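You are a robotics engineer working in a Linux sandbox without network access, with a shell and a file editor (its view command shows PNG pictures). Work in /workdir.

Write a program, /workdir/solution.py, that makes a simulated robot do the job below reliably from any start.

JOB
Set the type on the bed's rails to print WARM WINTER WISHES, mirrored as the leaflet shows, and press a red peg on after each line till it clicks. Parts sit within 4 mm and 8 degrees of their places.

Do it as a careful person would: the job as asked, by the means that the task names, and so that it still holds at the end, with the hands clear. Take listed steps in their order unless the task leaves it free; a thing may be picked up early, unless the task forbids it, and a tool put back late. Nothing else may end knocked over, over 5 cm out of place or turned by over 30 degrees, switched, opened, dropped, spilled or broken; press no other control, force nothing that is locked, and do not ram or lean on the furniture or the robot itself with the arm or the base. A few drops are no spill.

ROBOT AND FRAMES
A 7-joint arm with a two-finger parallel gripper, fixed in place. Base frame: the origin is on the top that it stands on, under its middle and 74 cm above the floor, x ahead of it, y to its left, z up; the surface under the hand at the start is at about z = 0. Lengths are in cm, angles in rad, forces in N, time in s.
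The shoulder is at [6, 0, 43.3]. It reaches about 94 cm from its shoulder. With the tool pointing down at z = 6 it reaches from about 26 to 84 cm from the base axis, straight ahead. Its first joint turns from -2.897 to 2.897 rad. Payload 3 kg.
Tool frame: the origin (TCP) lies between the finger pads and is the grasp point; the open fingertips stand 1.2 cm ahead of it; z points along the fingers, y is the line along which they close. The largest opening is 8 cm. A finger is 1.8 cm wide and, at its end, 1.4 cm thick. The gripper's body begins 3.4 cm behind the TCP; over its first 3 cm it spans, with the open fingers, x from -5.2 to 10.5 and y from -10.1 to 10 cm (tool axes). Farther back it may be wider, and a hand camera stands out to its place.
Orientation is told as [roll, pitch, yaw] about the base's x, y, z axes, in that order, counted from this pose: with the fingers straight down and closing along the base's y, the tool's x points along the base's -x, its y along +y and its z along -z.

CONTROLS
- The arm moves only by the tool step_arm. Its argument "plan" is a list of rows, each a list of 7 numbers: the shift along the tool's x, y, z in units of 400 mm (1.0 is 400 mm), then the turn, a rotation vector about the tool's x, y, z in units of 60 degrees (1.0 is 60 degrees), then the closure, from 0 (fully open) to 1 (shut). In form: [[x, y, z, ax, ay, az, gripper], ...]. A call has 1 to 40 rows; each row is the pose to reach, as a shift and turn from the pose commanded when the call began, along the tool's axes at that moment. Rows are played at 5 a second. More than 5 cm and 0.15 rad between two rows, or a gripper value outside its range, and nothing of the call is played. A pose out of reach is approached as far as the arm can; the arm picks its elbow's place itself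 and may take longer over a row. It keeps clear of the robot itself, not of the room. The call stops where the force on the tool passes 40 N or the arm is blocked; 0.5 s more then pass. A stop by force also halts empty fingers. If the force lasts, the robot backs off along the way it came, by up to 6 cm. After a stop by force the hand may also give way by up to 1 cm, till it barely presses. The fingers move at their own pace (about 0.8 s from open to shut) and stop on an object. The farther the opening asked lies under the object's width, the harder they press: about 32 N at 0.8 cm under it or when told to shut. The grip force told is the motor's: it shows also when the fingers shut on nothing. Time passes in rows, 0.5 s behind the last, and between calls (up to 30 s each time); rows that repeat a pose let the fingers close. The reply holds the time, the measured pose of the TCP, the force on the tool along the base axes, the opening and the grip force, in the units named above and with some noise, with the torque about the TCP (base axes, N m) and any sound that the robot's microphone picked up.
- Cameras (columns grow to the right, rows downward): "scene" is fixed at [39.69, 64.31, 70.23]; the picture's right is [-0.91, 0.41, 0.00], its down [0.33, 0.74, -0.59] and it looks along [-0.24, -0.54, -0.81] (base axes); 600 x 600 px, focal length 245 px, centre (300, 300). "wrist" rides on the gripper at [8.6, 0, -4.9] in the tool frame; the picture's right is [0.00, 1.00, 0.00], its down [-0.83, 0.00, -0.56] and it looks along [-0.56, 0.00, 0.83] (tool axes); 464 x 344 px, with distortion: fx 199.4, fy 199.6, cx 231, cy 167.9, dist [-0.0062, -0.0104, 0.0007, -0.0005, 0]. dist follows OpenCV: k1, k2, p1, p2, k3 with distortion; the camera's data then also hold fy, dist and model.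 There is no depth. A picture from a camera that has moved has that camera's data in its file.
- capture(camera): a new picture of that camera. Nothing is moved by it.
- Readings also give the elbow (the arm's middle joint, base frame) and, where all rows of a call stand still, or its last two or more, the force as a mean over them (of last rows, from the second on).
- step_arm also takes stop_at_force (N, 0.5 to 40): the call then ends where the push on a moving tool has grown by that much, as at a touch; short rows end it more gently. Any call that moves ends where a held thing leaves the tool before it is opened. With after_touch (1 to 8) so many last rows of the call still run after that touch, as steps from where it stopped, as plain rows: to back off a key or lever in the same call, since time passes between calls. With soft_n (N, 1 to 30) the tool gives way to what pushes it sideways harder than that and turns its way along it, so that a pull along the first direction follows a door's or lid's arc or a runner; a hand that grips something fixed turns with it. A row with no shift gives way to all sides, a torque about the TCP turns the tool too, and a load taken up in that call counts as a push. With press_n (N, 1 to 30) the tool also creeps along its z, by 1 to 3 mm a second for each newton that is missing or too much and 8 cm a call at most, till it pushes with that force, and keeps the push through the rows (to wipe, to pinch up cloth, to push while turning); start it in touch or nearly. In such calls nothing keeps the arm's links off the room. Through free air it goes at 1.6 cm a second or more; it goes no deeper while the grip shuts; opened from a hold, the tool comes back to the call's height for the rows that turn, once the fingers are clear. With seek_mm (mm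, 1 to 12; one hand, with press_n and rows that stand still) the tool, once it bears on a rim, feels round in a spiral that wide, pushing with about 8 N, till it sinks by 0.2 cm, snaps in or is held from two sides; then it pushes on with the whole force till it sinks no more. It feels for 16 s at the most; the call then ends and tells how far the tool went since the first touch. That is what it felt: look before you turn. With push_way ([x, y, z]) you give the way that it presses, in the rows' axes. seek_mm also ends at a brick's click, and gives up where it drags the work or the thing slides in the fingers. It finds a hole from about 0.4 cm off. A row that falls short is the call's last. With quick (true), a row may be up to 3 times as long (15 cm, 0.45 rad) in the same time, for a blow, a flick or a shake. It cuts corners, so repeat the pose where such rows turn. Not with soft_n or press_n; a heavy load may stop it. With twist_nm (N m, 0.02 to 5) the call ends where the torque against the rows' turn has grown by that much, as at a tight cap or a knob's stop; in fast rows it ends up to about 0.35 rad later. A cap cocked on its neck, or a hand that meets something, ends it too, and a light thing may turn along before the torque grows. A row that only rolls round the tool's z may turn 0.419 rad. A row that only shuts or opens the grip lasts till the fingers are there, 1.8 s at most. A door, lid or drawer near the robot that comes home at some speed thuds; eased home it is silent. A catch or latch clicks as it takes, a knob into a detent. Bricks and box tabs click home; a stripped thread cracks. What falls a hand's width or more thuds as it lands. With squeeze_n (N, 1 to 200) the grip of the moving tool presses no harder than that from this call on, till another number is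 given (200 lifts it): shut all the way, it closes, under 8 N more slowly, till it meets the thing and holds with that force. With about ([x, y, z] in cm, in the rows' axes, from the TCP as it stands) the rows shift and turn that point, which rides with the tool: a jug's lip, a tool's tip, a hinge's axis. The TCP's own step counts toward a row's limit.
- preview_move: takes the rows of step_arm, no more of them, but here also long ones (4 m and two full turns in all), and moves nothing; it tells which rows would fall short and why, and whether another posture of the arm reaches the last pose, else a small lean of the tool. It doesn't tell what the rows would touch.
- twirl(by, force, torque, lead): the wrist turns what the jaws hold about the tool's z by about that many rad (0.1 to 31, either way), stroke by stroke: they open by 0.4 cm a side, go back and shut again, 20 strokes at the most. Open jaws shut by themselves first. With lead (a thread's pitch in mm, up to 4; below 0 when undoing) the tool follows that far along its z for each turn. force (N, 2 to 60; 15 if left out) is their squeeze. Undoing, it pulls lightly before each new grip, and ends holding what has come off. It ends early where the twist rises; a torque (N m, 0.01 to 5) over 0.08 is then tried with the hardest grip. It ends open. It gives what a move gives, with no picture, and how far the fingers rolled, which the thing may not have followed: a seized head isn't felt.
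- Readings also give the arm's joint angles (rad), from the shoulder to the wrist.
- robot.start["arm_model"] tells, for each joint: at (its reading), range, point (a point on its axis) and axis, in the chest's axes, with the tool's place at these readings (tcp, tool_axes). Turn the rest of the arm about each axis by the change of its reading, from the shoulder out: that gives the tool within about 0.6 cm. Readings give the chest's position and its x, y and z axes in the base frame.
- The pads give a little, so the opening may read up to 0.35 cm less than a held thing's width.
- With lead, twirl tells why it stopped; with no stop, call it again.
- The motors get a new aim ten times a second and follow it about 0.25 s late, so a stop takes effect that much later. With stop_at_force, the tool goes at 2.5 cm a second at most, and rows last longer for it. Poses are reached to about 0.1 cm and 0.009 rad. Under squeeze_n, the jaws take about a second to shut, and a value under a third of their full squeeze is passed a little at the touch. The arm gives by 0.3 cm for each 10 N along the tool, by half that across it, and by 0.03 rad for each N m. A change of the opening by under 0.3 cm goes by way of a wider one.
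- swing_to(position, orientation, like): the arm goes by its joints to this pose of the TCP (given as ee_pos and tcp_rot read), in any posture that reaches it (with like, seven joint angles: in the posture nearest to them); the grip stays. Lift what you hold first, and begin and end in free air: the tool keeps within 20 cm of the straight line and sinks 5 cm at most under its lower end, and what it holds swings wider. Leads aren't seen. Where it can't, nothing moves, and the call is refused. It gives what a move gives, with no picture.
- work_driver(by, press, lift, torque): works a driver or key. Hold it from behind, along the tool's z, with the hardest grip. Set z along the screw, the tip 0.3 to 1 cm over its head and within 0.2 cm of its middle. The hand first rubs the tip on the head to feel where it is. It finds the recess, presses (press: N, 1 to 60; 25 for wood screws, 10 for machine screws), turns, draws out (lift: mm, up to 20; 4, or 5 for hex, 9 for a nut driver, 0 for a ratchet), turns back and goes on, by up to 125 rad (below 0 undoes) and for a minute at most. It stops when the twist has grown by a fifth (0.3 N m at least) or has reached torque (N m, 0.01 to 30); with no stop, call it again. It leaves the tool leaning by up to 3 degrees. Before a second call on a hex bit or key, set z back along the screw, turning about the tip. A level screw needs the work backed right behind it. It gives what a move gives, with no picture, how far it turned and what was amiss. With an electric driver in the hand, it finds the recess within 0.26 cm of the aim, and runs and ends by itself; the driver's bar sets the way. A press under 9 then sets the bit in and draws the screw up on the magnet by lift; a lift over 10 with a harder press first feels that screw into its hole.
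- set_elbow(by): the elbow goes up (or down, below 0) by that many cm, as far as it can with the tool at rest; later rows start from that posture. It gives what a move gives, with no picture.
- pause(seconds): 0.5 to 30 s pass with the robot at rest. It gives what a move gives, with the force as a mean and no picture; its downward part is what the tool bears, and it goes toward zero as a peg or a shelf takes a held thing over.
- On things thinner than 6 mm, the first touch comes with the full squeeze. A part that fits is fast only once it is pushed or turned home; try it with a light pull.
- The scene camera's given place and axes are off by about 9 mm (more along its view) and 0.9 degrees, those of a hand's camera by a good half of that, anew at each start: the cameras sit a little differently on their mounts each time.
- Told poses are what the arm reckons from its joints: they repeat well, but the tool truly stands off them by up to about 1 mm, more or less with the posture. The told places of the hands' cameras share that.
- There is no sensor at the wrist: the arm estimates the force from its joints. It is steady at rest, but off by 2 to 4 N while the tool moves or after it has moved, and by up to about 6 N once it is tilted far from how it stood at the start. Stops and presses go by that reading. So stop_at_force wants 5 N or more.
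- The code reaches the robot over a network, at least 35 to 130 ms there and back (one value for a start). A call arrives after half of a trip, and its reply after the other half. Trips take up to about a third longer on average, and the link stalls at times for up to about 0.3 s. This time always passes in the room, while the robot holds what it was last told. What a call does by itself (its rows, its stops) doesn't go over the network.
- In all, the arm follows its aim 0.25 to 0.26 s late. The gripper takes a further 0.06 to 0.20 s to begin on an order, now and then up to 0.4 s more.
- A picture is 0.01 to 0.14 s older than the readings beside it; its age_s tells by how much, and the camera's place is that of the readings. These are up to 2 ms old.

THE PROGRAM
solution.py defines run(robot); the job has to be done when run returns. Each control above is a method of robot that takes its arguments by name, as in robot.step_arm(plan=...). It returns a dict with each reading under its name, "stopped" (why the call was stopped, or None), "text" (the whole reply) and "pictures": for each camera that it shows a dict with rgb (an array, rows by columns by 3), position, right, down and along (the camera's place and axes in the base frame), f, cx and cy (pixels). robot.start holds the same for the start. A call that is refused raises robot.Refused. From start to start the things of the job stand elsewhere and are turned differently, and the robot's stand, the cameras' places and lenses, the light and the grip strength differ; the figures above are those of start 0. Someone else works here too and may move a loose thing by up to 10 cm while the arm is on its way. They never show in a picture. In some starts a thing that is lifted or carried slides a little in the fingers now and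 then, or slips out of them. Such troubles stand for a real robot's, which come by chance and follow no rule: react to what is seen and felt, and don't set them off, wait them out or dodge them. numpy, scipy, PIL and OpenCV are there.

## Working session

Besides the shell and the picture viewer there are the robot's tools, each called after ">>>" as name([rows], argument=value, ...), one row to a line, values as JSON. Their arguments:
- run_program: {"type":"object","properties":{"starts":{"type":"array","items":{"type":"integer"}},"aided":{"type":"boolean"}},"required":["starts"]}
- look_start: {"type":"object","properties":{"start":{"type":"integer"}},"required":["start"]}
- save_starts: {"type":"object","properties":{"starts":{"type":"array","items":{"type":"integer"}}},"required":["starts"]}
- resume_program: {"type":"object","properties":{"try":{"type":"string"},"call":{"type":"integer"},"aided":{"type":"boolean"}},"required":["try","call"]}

Start 0 reads:
clock: 0.0
ee_pos: [40.38, -22.44, 27.45]
tcp_rot: [0.0, 0.0, 0.0]
force: [0.0, 0.0, 0.0]
moment: [0.0, 0.0, 0.0]
gripper_width: 8.0
finger_force: 0.1
joint angles: [-0.569, -0.126, -0.009, 2.684, -0.003, 0.581, -0.576]
elbow: [9.51, -2.29, 75.69]
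chest position: [0.01, -0.03, 43.31]
chest axes: [[1.0, -0.0002, 0.0], [0.0002, 1.0, 0.0], [0.0, 0.0, 1.0]]
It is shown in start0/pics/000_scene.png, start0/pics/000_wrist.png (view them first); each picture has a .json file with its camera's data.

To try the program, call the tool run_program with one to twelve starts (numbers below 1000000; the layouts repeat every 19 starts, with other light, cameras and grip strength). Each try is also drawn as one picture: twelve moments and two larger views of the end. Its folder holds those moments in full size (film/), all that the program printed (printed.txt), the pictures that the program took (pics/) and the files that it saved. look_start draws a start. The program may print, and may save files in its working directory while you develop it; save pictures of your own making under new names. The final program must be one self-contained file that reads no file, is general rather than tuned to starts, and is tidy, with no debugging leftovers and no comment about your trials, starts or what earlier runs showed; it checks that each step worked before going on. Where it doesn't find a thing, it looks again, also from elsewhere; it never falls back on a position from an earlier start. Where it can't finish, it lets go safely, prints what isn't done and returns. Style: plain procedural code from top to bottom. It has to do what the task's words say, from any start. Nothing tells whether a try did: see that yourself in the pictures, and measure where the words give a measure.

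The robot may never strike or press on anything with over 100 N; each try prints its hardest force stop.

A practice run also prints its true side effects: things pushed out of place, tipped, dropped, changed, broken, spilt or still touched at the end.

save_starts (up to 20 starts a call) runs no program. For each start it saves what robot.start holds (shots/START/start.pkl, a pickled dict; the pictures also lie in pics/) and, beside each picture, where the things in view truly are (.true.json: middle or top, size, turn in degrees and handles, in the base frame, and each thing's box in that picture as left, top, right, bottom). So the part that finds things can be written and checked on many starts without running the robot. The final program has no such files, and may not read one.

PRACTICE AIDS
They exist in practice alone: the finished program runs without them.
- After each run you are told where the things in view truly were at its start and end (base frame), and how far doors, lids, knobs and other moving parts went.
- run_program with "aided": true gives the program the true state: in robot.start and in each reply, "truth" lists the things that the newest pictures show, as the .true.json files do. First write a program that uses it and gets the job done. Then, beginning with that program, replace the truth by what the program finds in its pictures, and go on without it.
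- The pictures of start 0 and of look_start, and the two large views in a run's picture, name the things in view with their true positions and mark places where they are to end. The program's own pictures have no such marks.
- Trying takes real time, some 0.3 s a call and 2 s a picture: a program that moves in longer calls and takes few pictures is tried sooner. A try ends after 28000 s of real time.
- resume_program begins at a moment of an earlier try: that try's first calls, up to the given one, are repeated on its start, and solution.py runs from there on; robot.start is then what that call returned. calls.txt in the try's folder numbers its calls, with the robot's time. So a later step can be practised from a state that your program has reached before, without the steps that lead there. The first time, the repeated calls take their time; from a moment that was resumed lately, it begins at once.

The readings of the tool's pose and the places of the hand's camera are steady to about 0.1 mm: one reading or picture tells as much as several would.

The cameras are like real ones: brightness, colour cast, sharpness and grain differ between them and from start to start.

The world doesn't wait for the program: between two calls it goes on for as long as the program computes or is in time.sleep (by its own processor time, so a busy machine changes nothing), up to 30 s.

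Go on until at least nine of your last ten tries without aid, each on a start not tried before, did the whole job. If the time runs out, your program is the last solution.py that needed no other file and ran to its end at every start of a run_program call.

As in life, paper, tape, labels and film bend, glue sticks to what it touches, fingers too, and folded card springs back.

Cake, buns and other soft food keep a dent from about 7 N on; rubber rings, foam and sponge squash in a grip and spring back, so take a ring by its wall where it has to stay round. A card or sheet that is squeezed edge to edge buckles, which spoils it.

```bash
cd /workdir; ls -laR . | head -50; cat start0/pics/*.json
```

```text
.:
total 16
drwxr-xr-x  4 agent agent 4096 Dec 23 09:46 .
drwxr-xr-x 22 root  root  4096 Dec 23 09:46 ..
drwxr-xr-x  2 agent agent 4096 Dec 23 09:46 pics
drwxr-xr-x  3 agent agent 4096 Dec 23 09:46 start0

./pics:
total 8
drwxr-xr-x 2 agent agent 4096 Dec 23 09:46 .
drwxr-xr-x 4 agent agent 4096 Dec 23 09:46 ..

./start0:
total 12
drwxr-xr-x 3 agent agent 4096 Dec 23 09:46 .
drwxr-xr-x 4 agent agent 4096 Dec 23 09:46 ..
drwxr-xr-x 2 agent agent 4096 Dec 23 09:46 pics

./start0/pics:
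total 744
drwxr-xr-x 2 agent agent   4096 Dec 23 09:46 .
drwxr-xr-x 3 agent agent   4096 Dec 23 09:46 ..
-rw-r--r-- 1 agent agent    195 Jan  1  1970 000_scene.json
-rw-r--r-- 1 agent agent 515075 Jan  1  1970 000_scene.png
-rw-r--r-- 1 agent agent    275 Jan  1  1970 000_wrist.json
-rw-r--r-- 1 agent agent 225574 Jan  1  1970 000_wrist.png
{"position": [39.69, 64.31, 70.23], "right": [-0.9114, 0.4114, 0.0], "down": [0.3319, 0.7353, -0.5908], "along": [-0.2431, -0.5385, -0.8068], "f": 244.7, "cx": 300.0, "cy": 300.0, "age_s": 0.046}{"position": [31.77, -22.51, 32.38], "right": [-0.0002, 1.0, -0.0008], "down": [0.8271, 0.0005, 0.5621], "along": [0.5621, -0.0006, -0.8271], "f": 199.4, "cx": 231.0, "cy": 167.9, "fy": 199.6, "dist": [-0.0062, -0.0104, 0.0007, -0.0005, 0], "model": "radial", "age_s": 0.029}
```

View /workdir/start0/pics/000_scene.png

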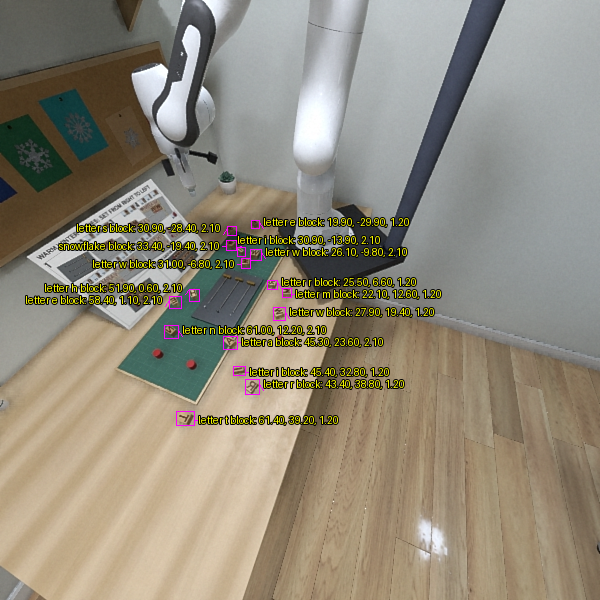

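View /workdir/start0/pics/000_wrist.png

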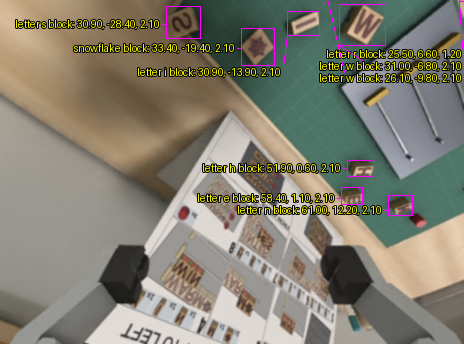

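>>> save_starts(starts=[0,1,2,3,4,5,6,7,8,9,10,11,12,13,14,15,16,17,18])

```text
shots/0: start.pkl, pics/000_scene.true.json, pics/000_wrist.true.json
shots/1: start.pkl, pics/000_scene.true.json, pics/000_wrist.true.json
shots/2: start.pkl, pics/000_scene.true.json, pics/000_wrist.true.json
shots/3: start.pkl, pics/000_scene.true.json, pics/000_wrist.true.json
shots/4: start.pkl, pics/000_scene.true.json, pics/000_wrist.true.json
shots/5: start.pkl, pics/000_scene.true.json, pics/000_wrist.true.json
shots/6: start.pkl, pics/000_scene.true.json, pics/000_wrist.true.json
shots/7: start.pkl, pics/000_scene.true.json, pics/000_wrist.true.json
shots/8: start.pkl, pics/000_scene.true.json, pics/000_wrist.true.json
shots/9: start.pkl, pics/000_scene.true.json, pics/000_wrist.true.json
shots/10: start.pkl, pics/000_scene.true.json, pics/000_wrist.true.json
shots/11: start.pkl, pics/000_scene.true.json, pics/000_wrist.true.json
shots/12: start.pkl, pics/000_scene.true.json, pics/000_wrist.true.json
shots/13: start.pkl, pics/000_scene.true.json, pics/000_wrist.true.json
shots/14: start.pkl, pics/000_scene.true.json, pics/000_wrist.true.json
shots/15: start.pkl, pics/000_scene.true.json, pics/000_wrist.true.json
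shots/16: start.pkl, pics/000_scene.true.json, pics/000_wrist.true.json
shots/17: start.pkl, pics/000_scene.true.json, pics/000_wrist.true.json
shots/18: start.pkl, pics/000_scene.true.json, pics/000_wrist.true.json
```

```bash
cd /workdir; ls -R shots | head -30; nproc; free -g; python3 -c "import cv2,scipy,numpy,sys;print(cv2.__version__,scipy.__version__,numpy.__version__,sys.version)"; pip list 2>/dev/null | head -80; fc-list | head -50
```

```text
shots:
0
1
10
11
12
13
14
15
16
17
18
2
3
4
5
6
7
8
9

shots/0:
pics
start.pkl

shots/0/pics:
000_scene.json
000_scene.png
000_scene.true.json
000_wrist.json
2
               total        used        free      shared  buff/cache   available
Mem:               3           0           3           0           0           3
Swap:              0           0           0
4.12.0 1.16.1 2.3.5 3.13.15 (main, Aug  5 2026, 12:25:43) [GCC 15.3.0]bash: fc-list: command not found
```

```bash
cd /workdir; python3 -c "
import pickle,cv2,numpy as np
ims=[];ws=[]
for s in range(19):
    d=pickle.load(open(f'shots/{s}/start.pkl','rb'))
    print(s,d['ee_pos'],d['tcp_rot'],d['pictures']['scene']['position'],d['pictures']['scene']['f'],d['pictures']['wrist']['f'],d['pictures']['wrist']['dist'], d['pictures']['scene']['rgb'].shape)
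    ims.append(d['pictures']['scene']['rgb'][:,:,::-1]); ws.append(d['pictures']['wrist']['rgb'][:,:,::-1])
cv2.imwrite('a.png',np.vstack([np.hstack(ims[i:i+3]) for i in (0,3)]))
cv2.imwrite('b.png',np.vstack([np.hstack(ws[i:i+4]) for i in (0,4,8,12)]))
cv2.imwrite('c.png',cv2.resize(ims[0][150:450,0:330],None,fx=4,fy=4,interpolation=cv2.INTER_CUBIC))
"
```

```text
0 [40.38, -22.44, 27.45] [0.0, 0.0, 0.0] [39.69 64.31 70.23] 244.7 199.4 [-0.0062 -0.0104  0.0007 -0.0005  0.    ] (600, 600, 3)
1 [33.03, -41.51, 33.94] [-0.001, 0.002, 0.003] [  5.55 -49.59  54.19] 209.0 199.4 [-0.0062 -0.0104  0.0007 -0.0005  0.    ] (600, 600, 3)
2 [36.12, -42.57, 33.12] [0.0, 0.0, 0.002] [  5.56 -49.48  54.24] 244.7 199.4 [-0.0062 -0.0104  0.0007 -0.0005  0.    ] (600, 600, 3)
3 [19.91, 37.96, 35.1] [0.0, 0.0, 0.0] [39.56 49.67 54.11] 201.1 199.4 [-0.0062 -0.0104  0.0007 -0.0005  0.    ] (600, 600, 3)
4 [36.06, -25.7, 26.08] [0.0, 0.0, 0.0] [22.49 64.05 54.56] 286.5 199.4 [-0.0062 -0.0104  0.0007 -0.0005  0.    ] (600, 600, 3)
5 [43.85, 7.64, 33.78] [0.0, 0.0, 0.0] [22.56 49.28 70.37] 241.0 199.4 [-0.0062 -0.0104  0.0007 -0.0005  0.    ] (600, 600, 3)
6 [38.78, 34.11, 25.42] [0.0, 0.0, 0.0] [ 5.54 49.72 54.14] 235.3 199.4 [-0.0062 -0.0104  0.0007 -0.0005  0.    ] (600, 600, 3)
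7 [3.5, 51.99, 28.78] [0.0, 0.0, 0.001] [39.55 49.76 54.09] 201.1 199.4 [-0.0062 -0.0104  0.0007 -0.0005  0.    ] (600, 600, 3)
8 [19.93, 42.89, 34.07] [0.0, -0.002, 0.004] [39.61 64.55 54.13] 201.1 199.4 [-0.0062 -0.0104  0.0007 -0.0005  0.    ] (600, 600, 3)
9 [48.08, 27.42, 32.66] [0.0, 0.0, 0.0] [ 5.71 64.17 70.61] 253.8 199.4 [-0.0062 -0.0104  0.0007 -0.0005  0.    ] (600, 600, 3)
10 [54.35, 8.78, 35.39] [0.0, 0.0, 0.0] [22.69 49.26 54.48] 267.4 199.4 [-0.0062 -0.0104  0.0007 -0.0005  0.    ] (600, 600, 3)
11 [0.35, 53.32, 31.98] [0.0, 0.0, 0.0] [39.54 64.53 54.17] 201.1 199.4 [-0.0062 -0.0104  0.0007 -0.0005  0.    ] (600, 600, 3)
12 [-8.76, 32.43, 25.96] [0.0, 0.0, 0.0] [39.43 64.57 54.21] 208.4 199.4 [-0.0062 -0.0104  0.0007 -0.0005  0.    ] (600, 600, 3)
13 [5.97, 43.91, 31.41] [0.002, 0.0, 0.002] [39.46 49.7  54.15] 201.1 199.4 [-0.0062 -0.0104  0.0007 -0.0005  0.    ] (600, 600, 3)
14 [-2.28, 49.89, 28.38] [0.0, 0.0, 0.0] [ 5.18 64.46 54.12] 276.7 199.4 [-0.0062 -0.0104  0.0007 -0.0005  0.    ] (600, 600, 3)
15 [35.3, -23.54, 32.67] [0.0, 0.0, 0.0] [  5.57 -49.38  54.31] 235.8 199.4 [-0.0062 -0.0104  0.0007 -0.0005  0.    ] (600, 600, 3)
16 [-8.84, 48.77, 27.41] [0.0, 0.002, 0.002] [21.92 49.85 69.99] 265.5 199.4 [-0.0062 -0.0104  0.0007 -0.0005  0.    ] (600, 600, 3)
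17 [44.37, -16.58, 34.64] [-0.003, 0.003, 0.0] [ 22.57 -49.29  54.36] 257.4 199.4 [-0.0062 -0.0104  0.0007 -0.0005  0.    ] (600, 600, 3)
18 [47.95, 28.84, 31.64] [0.0, 0.002, -0.002] [22.31 64.19 54.33] 242.4 199.4 [-0.0062 -0.0104  0.0007 -0.0005  0.    ] (600, 600, 3)
```

View /workdir/a.png

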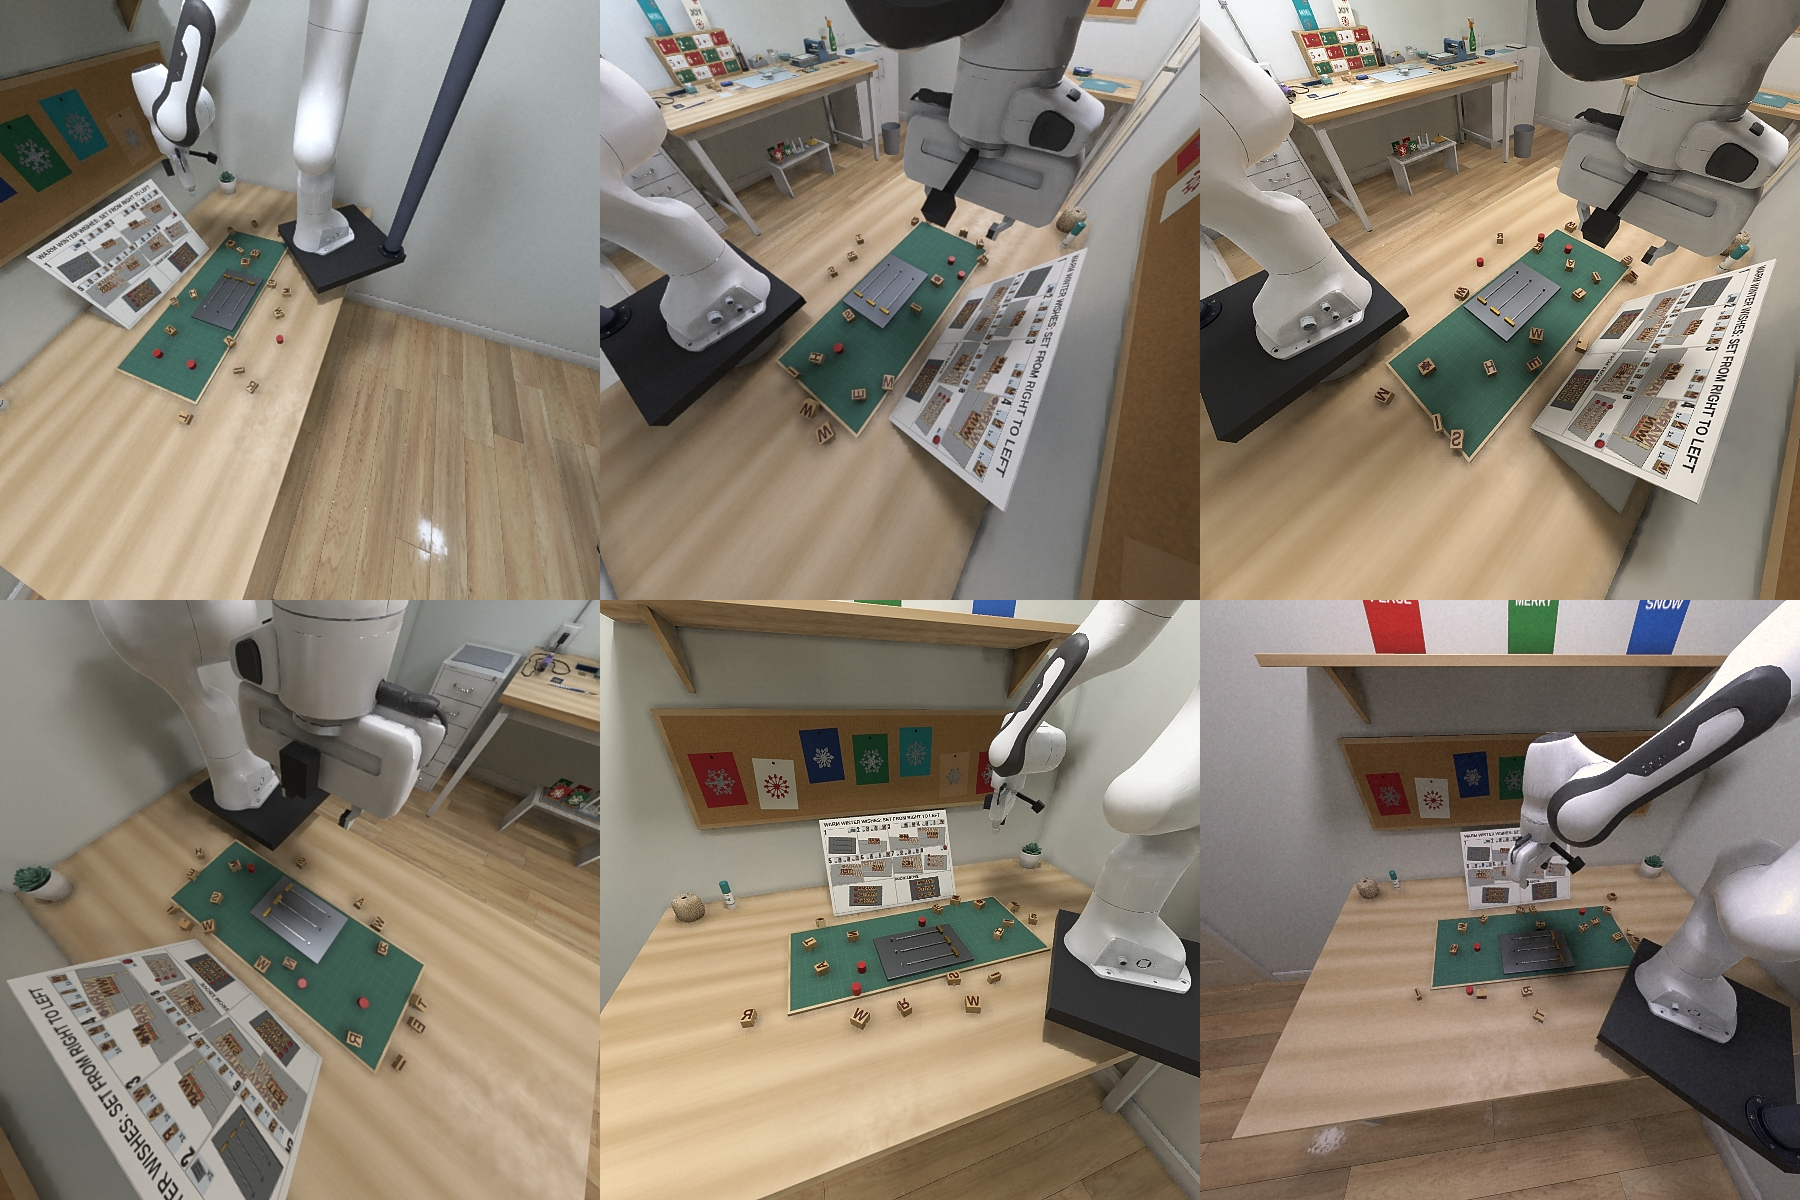

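View /workdir/b.png

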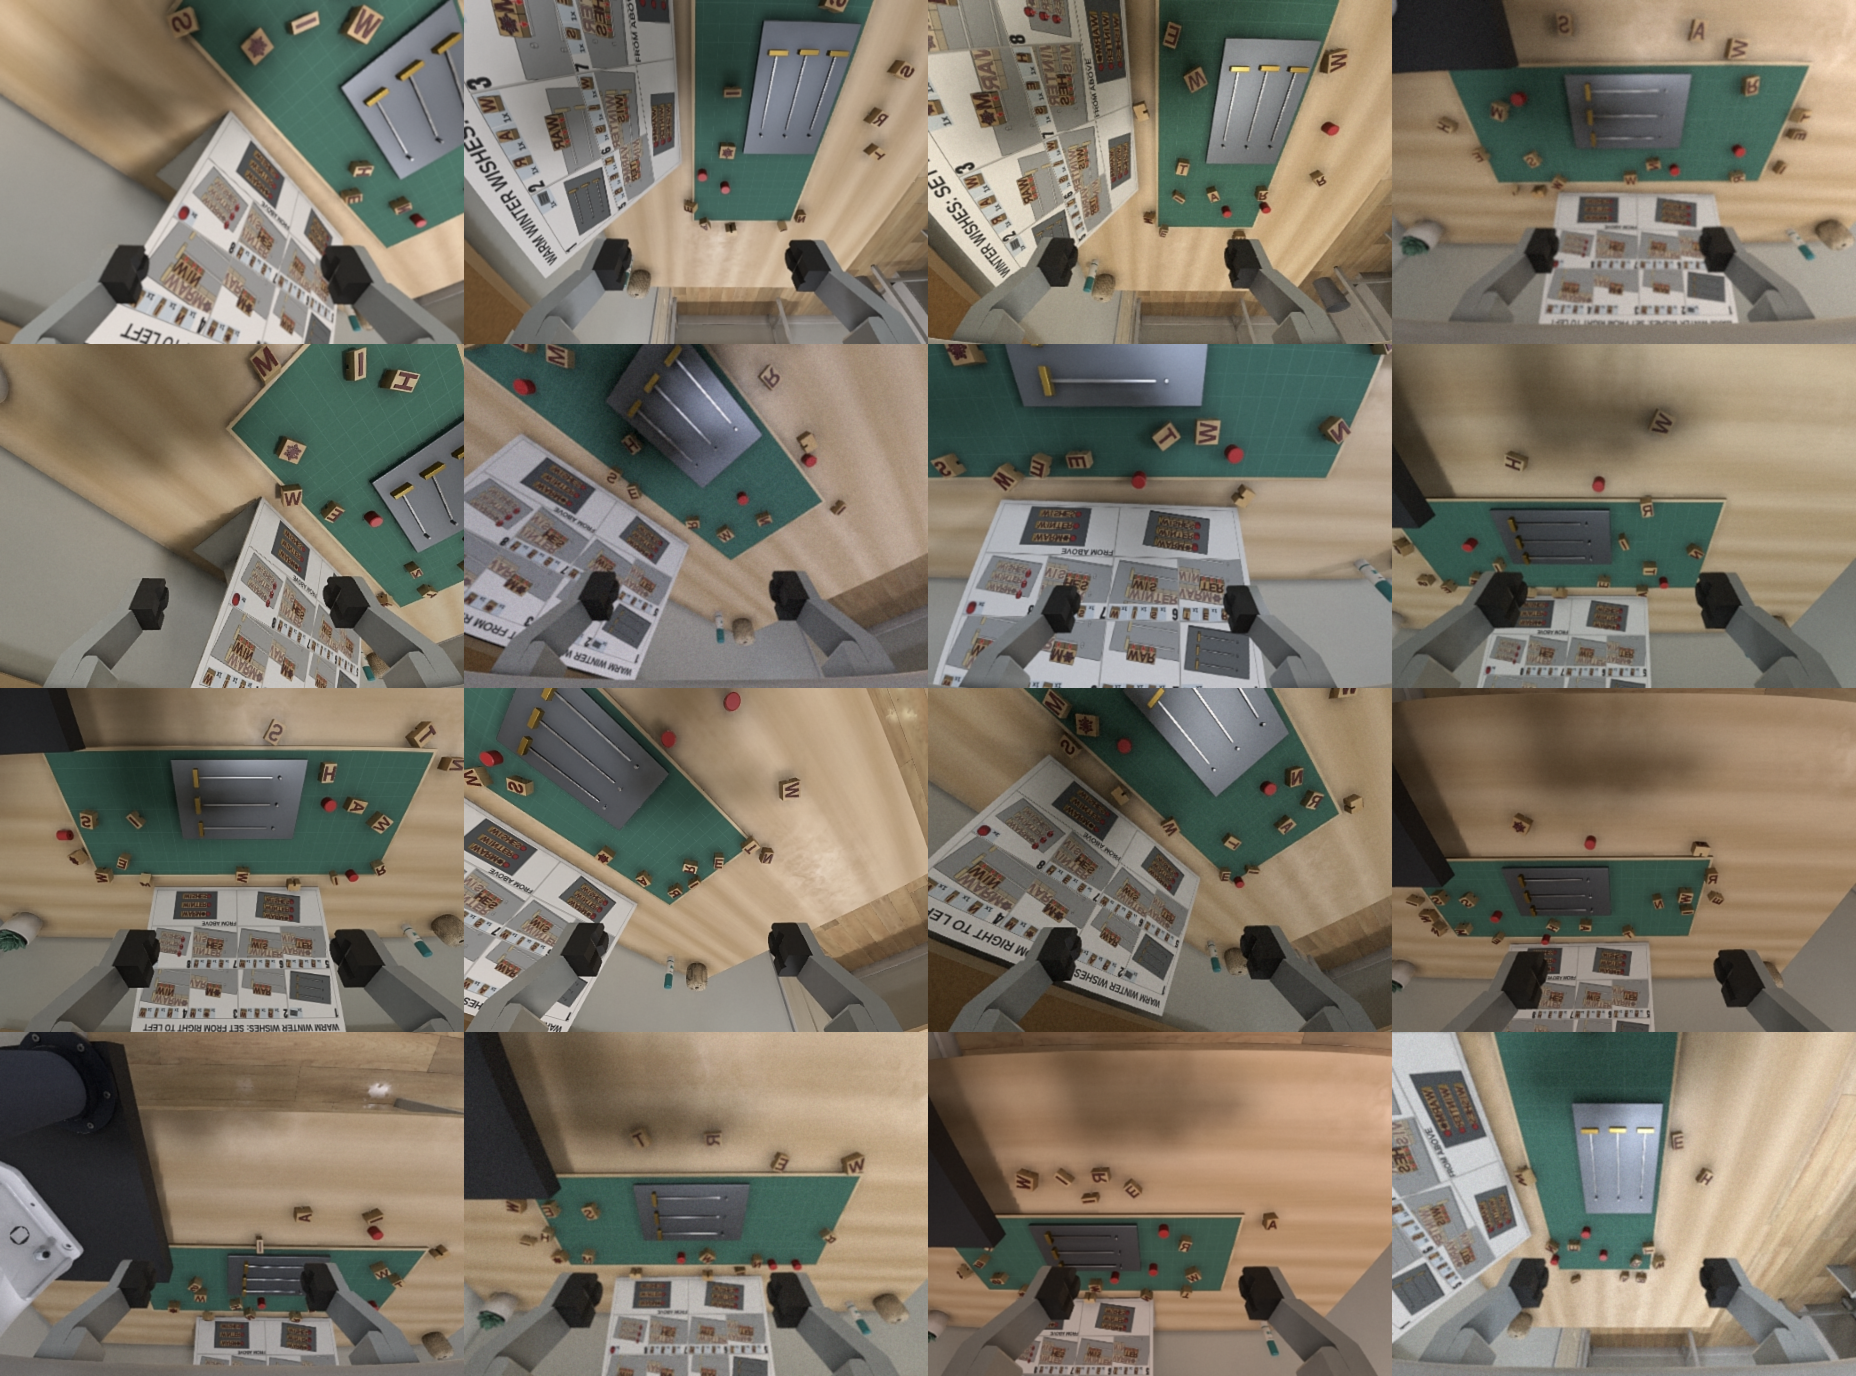

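View /workdir/c.png

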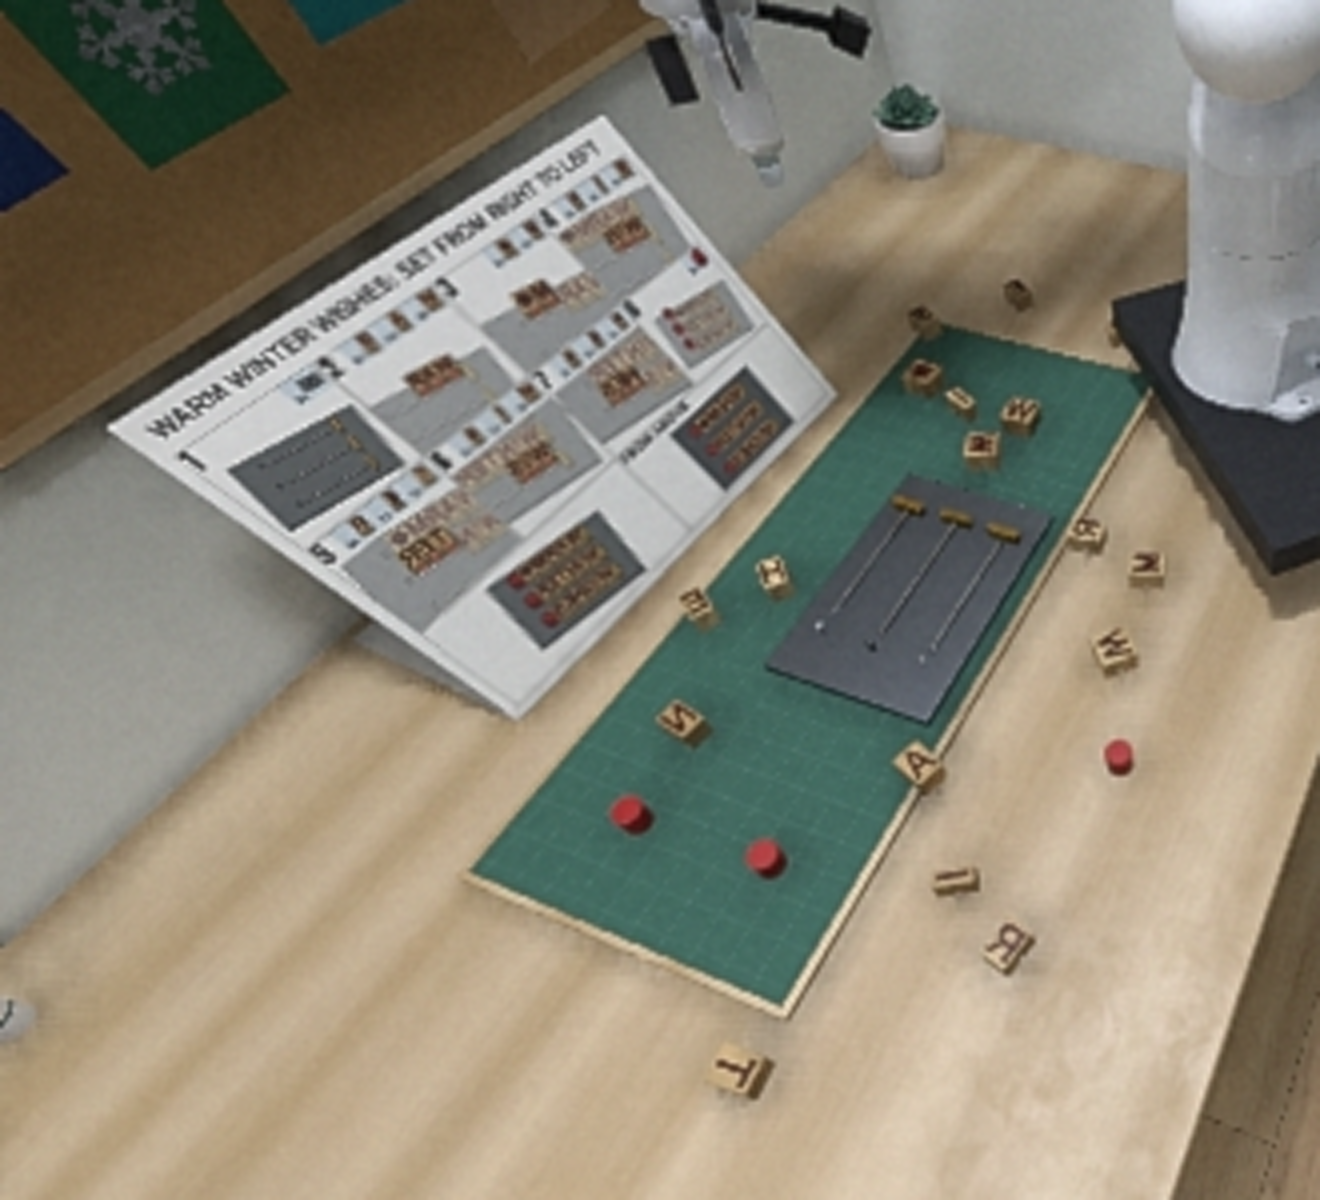

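```bash
cd /workdir; python3 -c "
import json,collections
for s in range(19):
    T={}
    for c in ('scene','wrist'):
        for t in json.load(open(f'shots/{s}/pics/000_{c}.true.json'))['things']:
            T[(t['name'],tuple(t['centre']))]=t
    print('start',s,len(T))
    for t in T.values():
        print('   ',t['name'].replace('letter ','').replace(' block',''),t['centre'],t['size'] if t['tilt'] else '',int(t['yaw']),t['tilt'] or '',t['foot_top_z'] if t['tilt'] else '',{k:v for k,v in t.items() if k not in ('name','centre','size','yaw','tilt','foot_top_z','box')} or '',end=';')
    print()
"
```

```text
start 0 16
    w [27.9, 19.4, 1.2]  91   ;    a [45.3, 23.6, 2.1]  -155   ;    r [25.5, 6.6, 1.2]  -127   ;    m [22.1, 12.6, 1.2]  -116   ;    snowflake [33.4, -19.4, 2.1]  42   ;    w [31.0, -6.8, 2.1]  68   ;    i [30.9, -13.9, 2.1]  22   ;    n [61.0, 12.2, 2.1]  34   ;    t [61.4, 39.2, 1.2]  49   ;    e [19.9, -29.9, 1.2]  -165   ;    r [43.4, 38.8, 1.2]  121   ;    w [26.1, -9.8, 2.1]  140   ;    i [45.4, 32.8, 1.2]  75   ;    h [51.9, 0.6, 2.1]  3   ;    e [58.4, 1.1, 2.1]  -164   ;    s [30.9, -28.4, 2.1]  -163   ;
start 1 16
    w [70.0, -31.9, 1.5] [3.0, 3.0, 2.3] 14 90 [0.0, 3.0] ;    a [67.2, -39.4, 2.1]  -64   ;    r [37.1, -6.6, 1.2]  68   ;    m [12.1, -41.7, 2.1]  -61   ;    snowflake [44.2, -35.6, 2.1]  176   ;    w [-2.4, -30.8, 1.6] [3.0, 3.0, 2.3] 105 19 [0.0, 3.2] ;    i [0.6, -22.1, 2.1]  2   ;    n [64.8, -13.7, 1.2]  94   ;    t [44.8, -3.0, 1.2]  -30   ;    e [6.2, -37.9, 2.1]  -137   ;    r [68.2, -17.9, 1.8] [2.1, 3.0, 2.3] 114 29 [0.0, 3.5] ;    w [-3.6, -36.9, 1.2]  161   ;    i [32.4, -35.8, 2.1]  -178   ;    s [19.4, -22.3, 2.1]  -13   ;    h [6.2, -23.9, 2.1]  -155   ;    e [60.8, -43.4, 1.8] [1.9, 3.0, 2.3] 4 29 [0.0, 3.5] ;
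start 2 16
    w [76.0, -18.7, 1.2]  88   ;    a [58.6, -29.2, 2.1]  115   ;    r [54.3, -4.8, 1.2]  -48   ;    m [0.6, -21.4, 1.2]  -159   ;    snowflake [10.3, -23.5, 2.1]  83   ;    w [33.0, -36.2, 2.1]  -59   ;    i [4.9, -34.0, 2.1]  152   ;    n [67.6, -44.6, 1.6] [2.0, 3.0, 2.3] 4 19 [0.0, 3.2] ;    t [50.8, -37.1, 2.1]  80   ;    e [26.8, -40.4, 2.1]  73   ;    r [58.2, -17.6, 2.1]  -83   ;    w [29.9, -13.0, 1.2]  -162   ;    i [59.5, -37.4, 2.1]  143   ;    s [38.9, -45.7, 1.1] [2.2, 3.0, 2.3] -73 90 [0.0, 2.2] ;    h [19.6, -33.8, 2.1]  -25   ;    e [72.2, -40.8, 2.1]  -106   ;
start 3 16
    w [13.0, 57.3, 1.2]  180   ;    a [10.5, 50.1, 1.2]  84   ;    r [40.1, 65.1, 2.1]  -162   ;    m [23.3, 13.0, 2.1]  -115   ;    snowflake [45.1, 15.4, 1.4] [2.7, 3.0, 2.3] -158 90 [0.0, 2.7] ;    w [40.3, 39.2, 2.1]  94   ;    i [44.2, 9.3, 1.7] [1.3, 3.0, 2.3] 72 23 [0.0, 3.4] ;    n [36.1, 44.4, 2.1]  11   ;    t [24.8, 74.0, 1.6] [2.4, 3.0, 2.3] 179 20 [0.0, 3.2] ;    e [33.3, 5.0, 2.1]  106   ;    r [18.9, 61.1, 2.1]  -77   ;    w [41.6, 21.3, 2.1]  144   ;    i [38.1, 75.6, 1.2]  -99   ;    s [9.4, 28.3, 1.2]  85   ;    h [26.4, -0.1, 1.2]  -39   ;    e [29.3, 75.6, 1.2]  177   ;
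start 4 16
    w [47.6, 34.3, 1.2]  -179   ;    a [63.0, 27.9, 2.1]  -25   ;    r [68.2, 45.0, 1.2]  -145   ;    m [26.2, -22.2, 1.6] [2.3, 3.0, 2.3] 129 20 [0.0, 3.2] ;    snowflake [36.3, -17.7, 2.1]  161   ;    w [27.8, 20.1, 1.2]  -157   ;    i [26.2, -11.5, 2.1]  108   ;    n [63.4, 14.6, 2.1]  134   ;    t [71.7, 22.6, 2.1]  -19   ;    e [47.3, -8.6, 2.1]  63   ;    r [40.7, 27.7, 1.2]  59   ;    w [44.0, -16.4, 2.1]  98   ;    i [25.3, 10.4, 1.2]  141   ;    s [33.9, 15.2, 1.2]  -58   ;    h [27.7, -5.4, 2.1]  -7   ;    e [75.8, 13.5, 1.7] [1.9, 3.0, 2.3] -115 23 [0.0, 3.5] ;
start 5 16
    w [66.5, 14.8, 2.1]  130   ;    a [45.2, 28.7, 1.1] [2.2, 3.0, 2.3] 130 90 [0.0, 2.2] ;    r [35.1, 19.7, 1.2]  -39   ;    m [32.0, -12.4, 2.1]  161   ;    snowflake [29.9, -36.3, 1.2]  -38   ;    w [15.6, -18.1, 1.7] [3.0, 3.0, 2.3] 120 19 [0.0, 3.4] ;    i [17.9, -22.5, 0.7] [1.3, 3.0, 2.3] 35 90 [0.0, 1.3] ;    n [62.2, 23.3, 2.1]  26   ;    t [28.6, 23.4, 1.2]  -80   ;    e [29.9, -17.6, 2.1]  -29   ;    r [63.1, 7.0, 2.1]  4   ;    w [28.6, -26.0, 2.1]  -83   ;    i [59.9, 40.4, 1.2]  -112   ;    s [21.1, -15.7, 2.1]  -26   ;    h [45.1, -3.8, 2.1]  -56   ;    e [54.9, -5.2, 2.1]  -79   ;
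start 6 16
    w [21.8, 72.1, 1.2]  -43   ;    a [45.8, 49.0, 1.1] [2.2, 3.0, 2.3] -125 90 [0.0, 2.2] ;    r [24.1, 60.4, 2.1]  -44   ;    m [39.4, -6.4, 1.8] [2.3, 3.0, 2.3] 30 29 [0.0, 3.5] ;    snowflake [25.8, 12.0, 2.1]  -85   ;    w [35.1, 41.0, 2.1]  -178   ;    i [34.0, -5.3, 2.1]  85   ;    n [34.7, 58.8, 2.1]  -37   ;    t [35.7, 35.5, 2.1]  39   ;    e [40.1, 16.7, 2.1]  63   ;    r [11.0, 39.1, 1.2]  -138   ;    w [42.0, 10.8, 2.1]  -51   ;    i [25.4, 65.9, 1.2]  95   ;    s [40.0, 2.3, 2.1]  104   ;    h [21.3, 7.1, 2.1]  79   ;    e [39.1, 22.8, 2.1]  -178   ;
start 7 16
    w [1.6, 58.3, 1.2]  158   ;    a [42.2, 57.7, 2.1]  -179   ;    r [16.1, 57.0, 2.1]  101   ;    m [43.7, 27.8, 1.8] [2.3, 3.0, 2.3] 38 28 [0.0, 3.7] ;    snowflake [27.1, 3.1, 1.7] [2.7, 3.0, 2.3] 162 25 [0.0, 3.4] ;    w [43.9, 35.8, 1.8] [3.0, 3.0, 2.3] 14 25 [0.0, 3.6] ;    i [32.3, 23.8, 2.1]  92   ;    n [27.6, 68.5, 2.1]  148   ;    t [33.2, 58.9, 2.1]  0   ;    e [40.8, 7.5, 2.1]  106   ;    r [39.3, 76.5, 1.2]  -82   ;    w [37.7, 16.5, 2.1]  -25   ;    i [24.8, 52.8, 2.1]  112   ;    s [44.2, 13.8, 1.7] [2.2, 3.0, 2.3] -132 20 [0.0, 3.4] ;    h [7.6, 34.6, 1.2]  -24   ;    e [38.2, 47.9, 2.1]  -10   ;
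start 8 16
    w [28.2, 71.5, 2.1]  151   ;    a [24.7, 65.4, 2.1]  -11   ;    r [39.5, 76.0, 2.1]  -54   ;    m [43.5, 21.6, 1.8] [2.3, 3.0, 2.3] 81 29 [0.0, 3.5] ;    snowflake [36.9, 7.6, 1.6] [2.7, 3.0, 2.3] 24 19 [0.0, 3.2] ;    w [41.7, 12.1, 2.1]  171   ;    i [27.6, 23.5, 2.1]  124   ;    n [17.2, 81.1, 1.2]  -177   ;    t [13.0, 73.1, 1.2]  52   ;    e [37.6, 18.1, 2.1]  62   ;    r [45.6, 57.6, 1.1] [2.1, 3.0, 2.3] -4 90 [0.0, 2.1] ;    w [41.5, 44.7, 2.1]  -6   ;    i [42.6, 66.6, 2.1]  -66   ;    s [27.5, 14.2, 2.1]  -107   ;    h [18.9, 58.6, 2.1]  -88   ;    e [1.6, 47.3, 1.2]  -13   ;
start 9 16
    w [50.2, 44.8, 1.2]  15   ;    a [70.5, 15.8, 2.1]  -61   ;    r [66.9, 26.6, 2.1]  -15   ;    m [21.5, -13.9, 2.1]  40   ;    snowflake [63.9, 8.3, 2.1]  -139   ;    w [39.8, -19.5, 2.1]  -84   ;    i [31.2, -8.7, 2.1]  154   ;    n [64.7, 43.5, 1.2]  -96   ;    t [61.5, 39.2, 2.1]  -135   ;    e [24.3, -18.8, 1.8] [1.9, 3.0, 2.3] 114 29 [0.0, 3.5] ;    r [74.3, 22.8, 2.1]  34   ;    w [47.4, -10.2, 2.1]  4   ;    i [71.6, 27.5, 2.1]  39   ;    s [49.0, -2.9, 2.1]  157   ;    h [39.5, -10.8, 2.1]  105   ;    e [65.3, 32.8, 2.1]  -93   ;
start 10 16
    w [40.7, 37.7, 1.2]  98   ;    a [63.9, 35.1, 2.1]  52   ;    r [58.5, 38.7, 2.1]  78   ;    m [43.3, -6.7, 2.1]  138   ;    snowflake [46.1, -2.6, 2.1]  172   ;    w [25.8, 0.5, 2.1]  -53   ;    i [27.4, -15.5, 1.7] [1.3, 3.0, 2.3] 154 24 [0.0, 3.4] ;    n [54.2, 33.5, 2.1]  -73   ;    t [67.8, 24.7, 2.1]  -31   ;    e [36.3, 0.8, 2.1]  79   ;    r [59.7, 48.7, 1.1] [2.1, 3.0, 2.3] 134 90 [0.0, 2.1] ;    w [64.1, 11.1, 2.1]  -149   ;    i [75.8, 31.2, 2.1]  -8   ;    s [57.7, 1.3, 1.1] [2.2, 3.0, 2.3] -57 90 [0.0, 2.2] ;    h [24.7, -7.0, 2.1]  -88   ;    e [77.2, 24.8, 2.1]  -91   ;
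start 11 16
    w [25.0, 67.6, 2.1]  178   ;    a [35.6, 43.2, 2.1]  -9   ;    r [12.7, 69.0, 1.1] [2.1, 3.0, 2.3] -17 90 [0.0, 2.1] ;    m [37.2, 10.0, 2.1]  -1   ;    snowflake [7.1, 33.9, 1.2]  -33   ;    w [37.8, 2.3, 1.6] [3.0, 3.0, 2.3] -119 19 [0.0, 3.1] ;    i [27.4, 1.2, 1.2]  -28   ;    n [26.9, 61.5, 2.1]  108   ;    t [38.7, 54.6, 2.1]  120   ;    e [41.2, 18.0, 2.1]  40   ;    r [19.3, 72.4, 2.1]  96   ;    w [33.0, 1.7, 1.2]  177   ;    i [29.9, 68.9, 2.1]  -172   ;    s [25.4, 9.5, 2.1]  96   ;    h [35.6, 34.7, 2.1]  -37   ;    e [26.8, 75.8, 1.2]  -25   ;
start 12 16
    w [21.1, 67.7, 2.1]  132   ;    a [5.7, 46.5, 1.2]  -175   ;    r [36.8, 55.3, 2.1]  -81   ;    m [41.4, 38.5, 2.1]  -51   ;    snowflake [38.3, 17.1, 2.1]  173   ;    w [32.1, 25.0, 2.1]  -97   ;    i [13.5, 38.7, 1.6] [1.3, 3.0, 2.3] -86 20 [0.0, 3.2] ;    n [16.3, 80.4, 1.0] [2.0, 3.0, 2.3] 33 90 [0.0, 2.0] ;    t [25.2, 73.8, 2.1]  140   ;    e [23.1, 16.5, 2.1]  -69   ;    r [42.8, 52.0, 2.1]  -17   ;    w [31.9, 6.2, 1.2]  -157   ;    i [5.9, 60.3, 1.2]  32   ;    s [43.9, 26.4, 1.8] [2.2, 3.0, 2.3] 123 23 [0.0, 3.6] ;    h [36.2, 34.4, 2.1]  -156   ;    e [41.0, 67.3, 2.1]  54   ;
start 13 16
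    w [12.9, 74.1, 1.2]  117   ;    a [46.6, 47.6, 1.1] [2.2, 3.0, 2.3] 20 90 [0.0, 2.2] ;    r [30.6, 75.3, 2.1]  -35   ;    m [37.5, 17.2, 2.1]  74   ;    snowflake [37.8, 9.6, 2.1]  -165   ;    w [37.4, 47.2, 2.1]  47   ;    i [32.9, 3.0, 1.2]  159   ;    n [39.5, 59.9, 2.1]  -91   ;    t [8.1, 34.9, 1.2]  113   ;    e [22.5, 13.7, 2.1]  94   ;    r [8.1, 47.4, 1.2]  -176   ;    w [22.0, 5.6, 1.2]  155   ;    i [44.2, 56.5, 1.2]  -164   ;    s [23.1, 22.1, 2.1]  102   ;    h [29.9, 9.8, 2.1]  65   ;    e [12.6, 60.1, 1.2]  74   ;
start 14 16
    w [33.2, 58.1, 2.1]  124   ;    a [16.6, 73.0, 1.2]  100   ;    r [22.1, 55.3, 2.1]  74   ;    m [45.5, 29.3, 1.2] [2.3, 3.0, 2.3] 2 90 [0.0, 2.3] ;    snowflake [41.1, 12.1, 2.1]  -132   ;    w [38.0, 32.6, 2.1]  2   ;    i [6.1, 32.4, 1.2]  134   ;    n [42.6, 46.0, 2.1]  -44   ;    t [41.0, 56.9, 2.1]  -106   ;    e [28.3, 6.3, 2.1]  41   ;    r [5.6, 39.2, 1.2]  -178   ;    w [6.6, 25.4, 1.2]  158   ;    i [10.6, 36.4, 1.2]  -173   ;    s [35.2, 7.4, 2.1]  -175   ;    h [22.0, 11.5, 2.1]  -122   ;    e [8.5, 44.8, 1.2]  -51   ;
start 15 16
    w [72.7, -13.4, 1.6] [3.0, 3.0, 2.3] -95 21 [0.0, 3.2] ;    a [79.9, -23.1, 1.2]  -107   ;    r [71.6, -20.0, 2.1]  -118   ;    m [14.0, -22.3, 2.1]  21   ;    snowflake [20.8, -28.1, 2.1]  -141   ;    w [5.0, -14.4, 1.2]  40   ;    i [10.5, -39.9, 2.1]  39   ;    n [65.7, -41.9, 2.1]  -45   ;    t [66.3, -16.8, 2.1]  -170   ;    e [38.5, -13.4, 1.2]  -78   ;    r [80.5, -17.9, 1.2]  -11   ;    w [45.8, -43.7, 1.8] [3.0, 3.0, 2.3] 10 29 [0.0, 3.5] ;    i [81.2, -38.1, 1.2]  30   ;    s [5.7, -35.8, 1.2]  169   ;    h [46.1, -6.6, 1.2]  67   ;    e [65.4, -36.1, 2.1]  -5   ;
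start 16 16
    w [24.7, 63.6, 2.1]  -93   ;    a [5.2, 64.8, 1.2]  -88   ;    r [23.3, 76.1, 1.2]  44   ;    m [45.9, 13.6, 1.2] [2.3, 3.0, 2.3] 2 90 [0.0, 2.3] ;    snowflake [13.3, 49.5, 1.2]  -99   ;    w [43.9, 41.2, 1.8] [3.0, 3.0, 2.3] 167 24 [0.0, 3.6] ;    i [18.2, 2.0, 1.2]  71   ;    n [29.0, 59.0, 2.1]  85   ;    t [18.7, 75.2, 1.2] [2.4, 3.0, 2.3] 62 90 [0.0, 2.4] ;    e [38.5, 25.0, 2.1]  -81   ;    r [39.1, 60.6, 2.1]  -23   ;    w [44.6, 2.9, 1.2]  126   ;    i [4.7, 36.3, 1.2]  -175   ;    s [11.8, 35.8, 1.2]  -108   ;    h [44.4, 34.7, 1.6] [2.0, 3.0, 2.3] -86 21 [0.0, 3.2] ;    e [20.2, 63.3, 2.1]  -147   ;
start 17 16
    w [50.7, 35.0, 1.2]  148   ;    a [52.5, 40.7, 1.2]  39   ;    r [67.8, 26.2, 1.2]  -20   ;    m [30.6, -22.1, 2.1]  -157   ;    snowflake [26.4, -28.9, 2.1]  -18   ;    w [32.8, -27.0, 2.1]  -60   ;    i [40.2, -16.1, 2.1]  -32   ;    n [59.1, 17.7, 2.1]  -153   ;    t [40.1, 32.6, 1.2]  -91   ;    e [32.1, -33.0, 1.0] [1.9, 3.0, 2.3] -38 90 [0.0, 1.9] ;    r [64.1, 11.9, 2.1]  -148   ;    w [33.8, 15.3, 1.6] [3.0, 3.0, 2.3] 74 20 [0.0, 3.2] ;    i [45.9, 24.0, 2.1]  30   ;    s [46.9, -15.1, 1.8] [2.2, 3.0, 2.3] -102 29 [0.0, 3.5] ;    h [49.1, -3.3, 2.1]  -124   ;    e [52.1, -7.3, 2.1]  -59   ;
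start 18 16
    w [69.7, 23.2, 2.1]  96   ;    a [66.9, 42.4, 2.1]  -180   ;    r [76.5, 37.0, 1.2]  123   ;    m [25.5, 2.7, 2.1]  51   ;    snowflake [37.9, 27.0, 1.2]  28   ;    w [23.1, -5.0, 2.1]  -52   ;    i [20.6, -12.5, 1.2]  131   ;    n [64.9, 13.4, 2.1]  -23   ;    t [80.3, 23.4, 1.2] [2.4, 3.0, 2.3] -84 90 [0.0, 2.4] ;    e [40.7, -11.5, 2.1]  -59   ;    r [53.0, 48.7, 1.2]  124   ;    w [28.6, -13.7, 2.1]  -169   ;    i [62.0, 39.8, 2.1]  -15   ;    s [57.6, 0.5, 1.1] [2.2, 3.0, 2.3] 150 90 [0.0, 2.2] ;    h [45.7, -7.5, 2.1]  -72   ;    e [57.6, 41.4, 2.1]  157   ;
```

>>> look_start(start=6)

```text
clock: 0.0
ee_pos: [38.78, 34.11, 25.42]
tcp_rot: [0.0, 0.0, 0.0]
force: [0.0, 0.0, 0.0]
moment: [0.0, 0.0, 0.0]
gripper_width: 7.99
finger_force: 0.0
joint angles: [0.78, 0.086, 0.024, 2.489, -0.003, 0.567, 0.808]
elbow: [13.6, 7.78, 74.09]
chest position: [-0.01, -0.01, 43.31]
chest axes: [[1.0, 0.0, 0.0], [0.0, 1.0, 0.0], [0.0, 0.0, 1.0]]
pictures: runs/002_start6/pics/000_scene.png, runs/002_start6/pics/000_wrist.png
```

View /workdir/runs/002_start6/pics/000_scene.png

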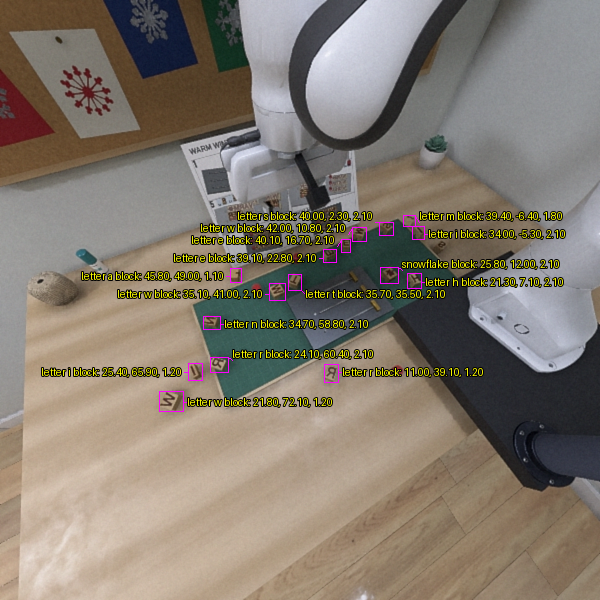

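```bash
cd /workdir; python3 -c "
import pickle,cv2,numpy as np
ims=[];ws=[]
for s in range(19):
    d=pickle.load(open(f'shots/{s}/start.pkl','rb'))
    ims.append(d['pictures']['scene']['rgb'][:,:,::-1]); ws.append(d['pictures']['wrist']['rgb'][:,:,::-1])
cv2.imwrite('a.png',np.vstack([np.hstack(ims[i:i+3]) for i in (6,9)]))
cv2.imwrite('b.png',np.vstack([np.hstack(ims[i:i+3]) for i in (12,15)]))
cv2.imwrite('c.png',cv2.resize(ws[6][::-1,::-1],None,fx=3,fy=3,interpolation=cv2.INTER_CUBIC))
"; ls runs runs/*
```

```text
runs:
002_start6

runs/002_start6:
pics
```

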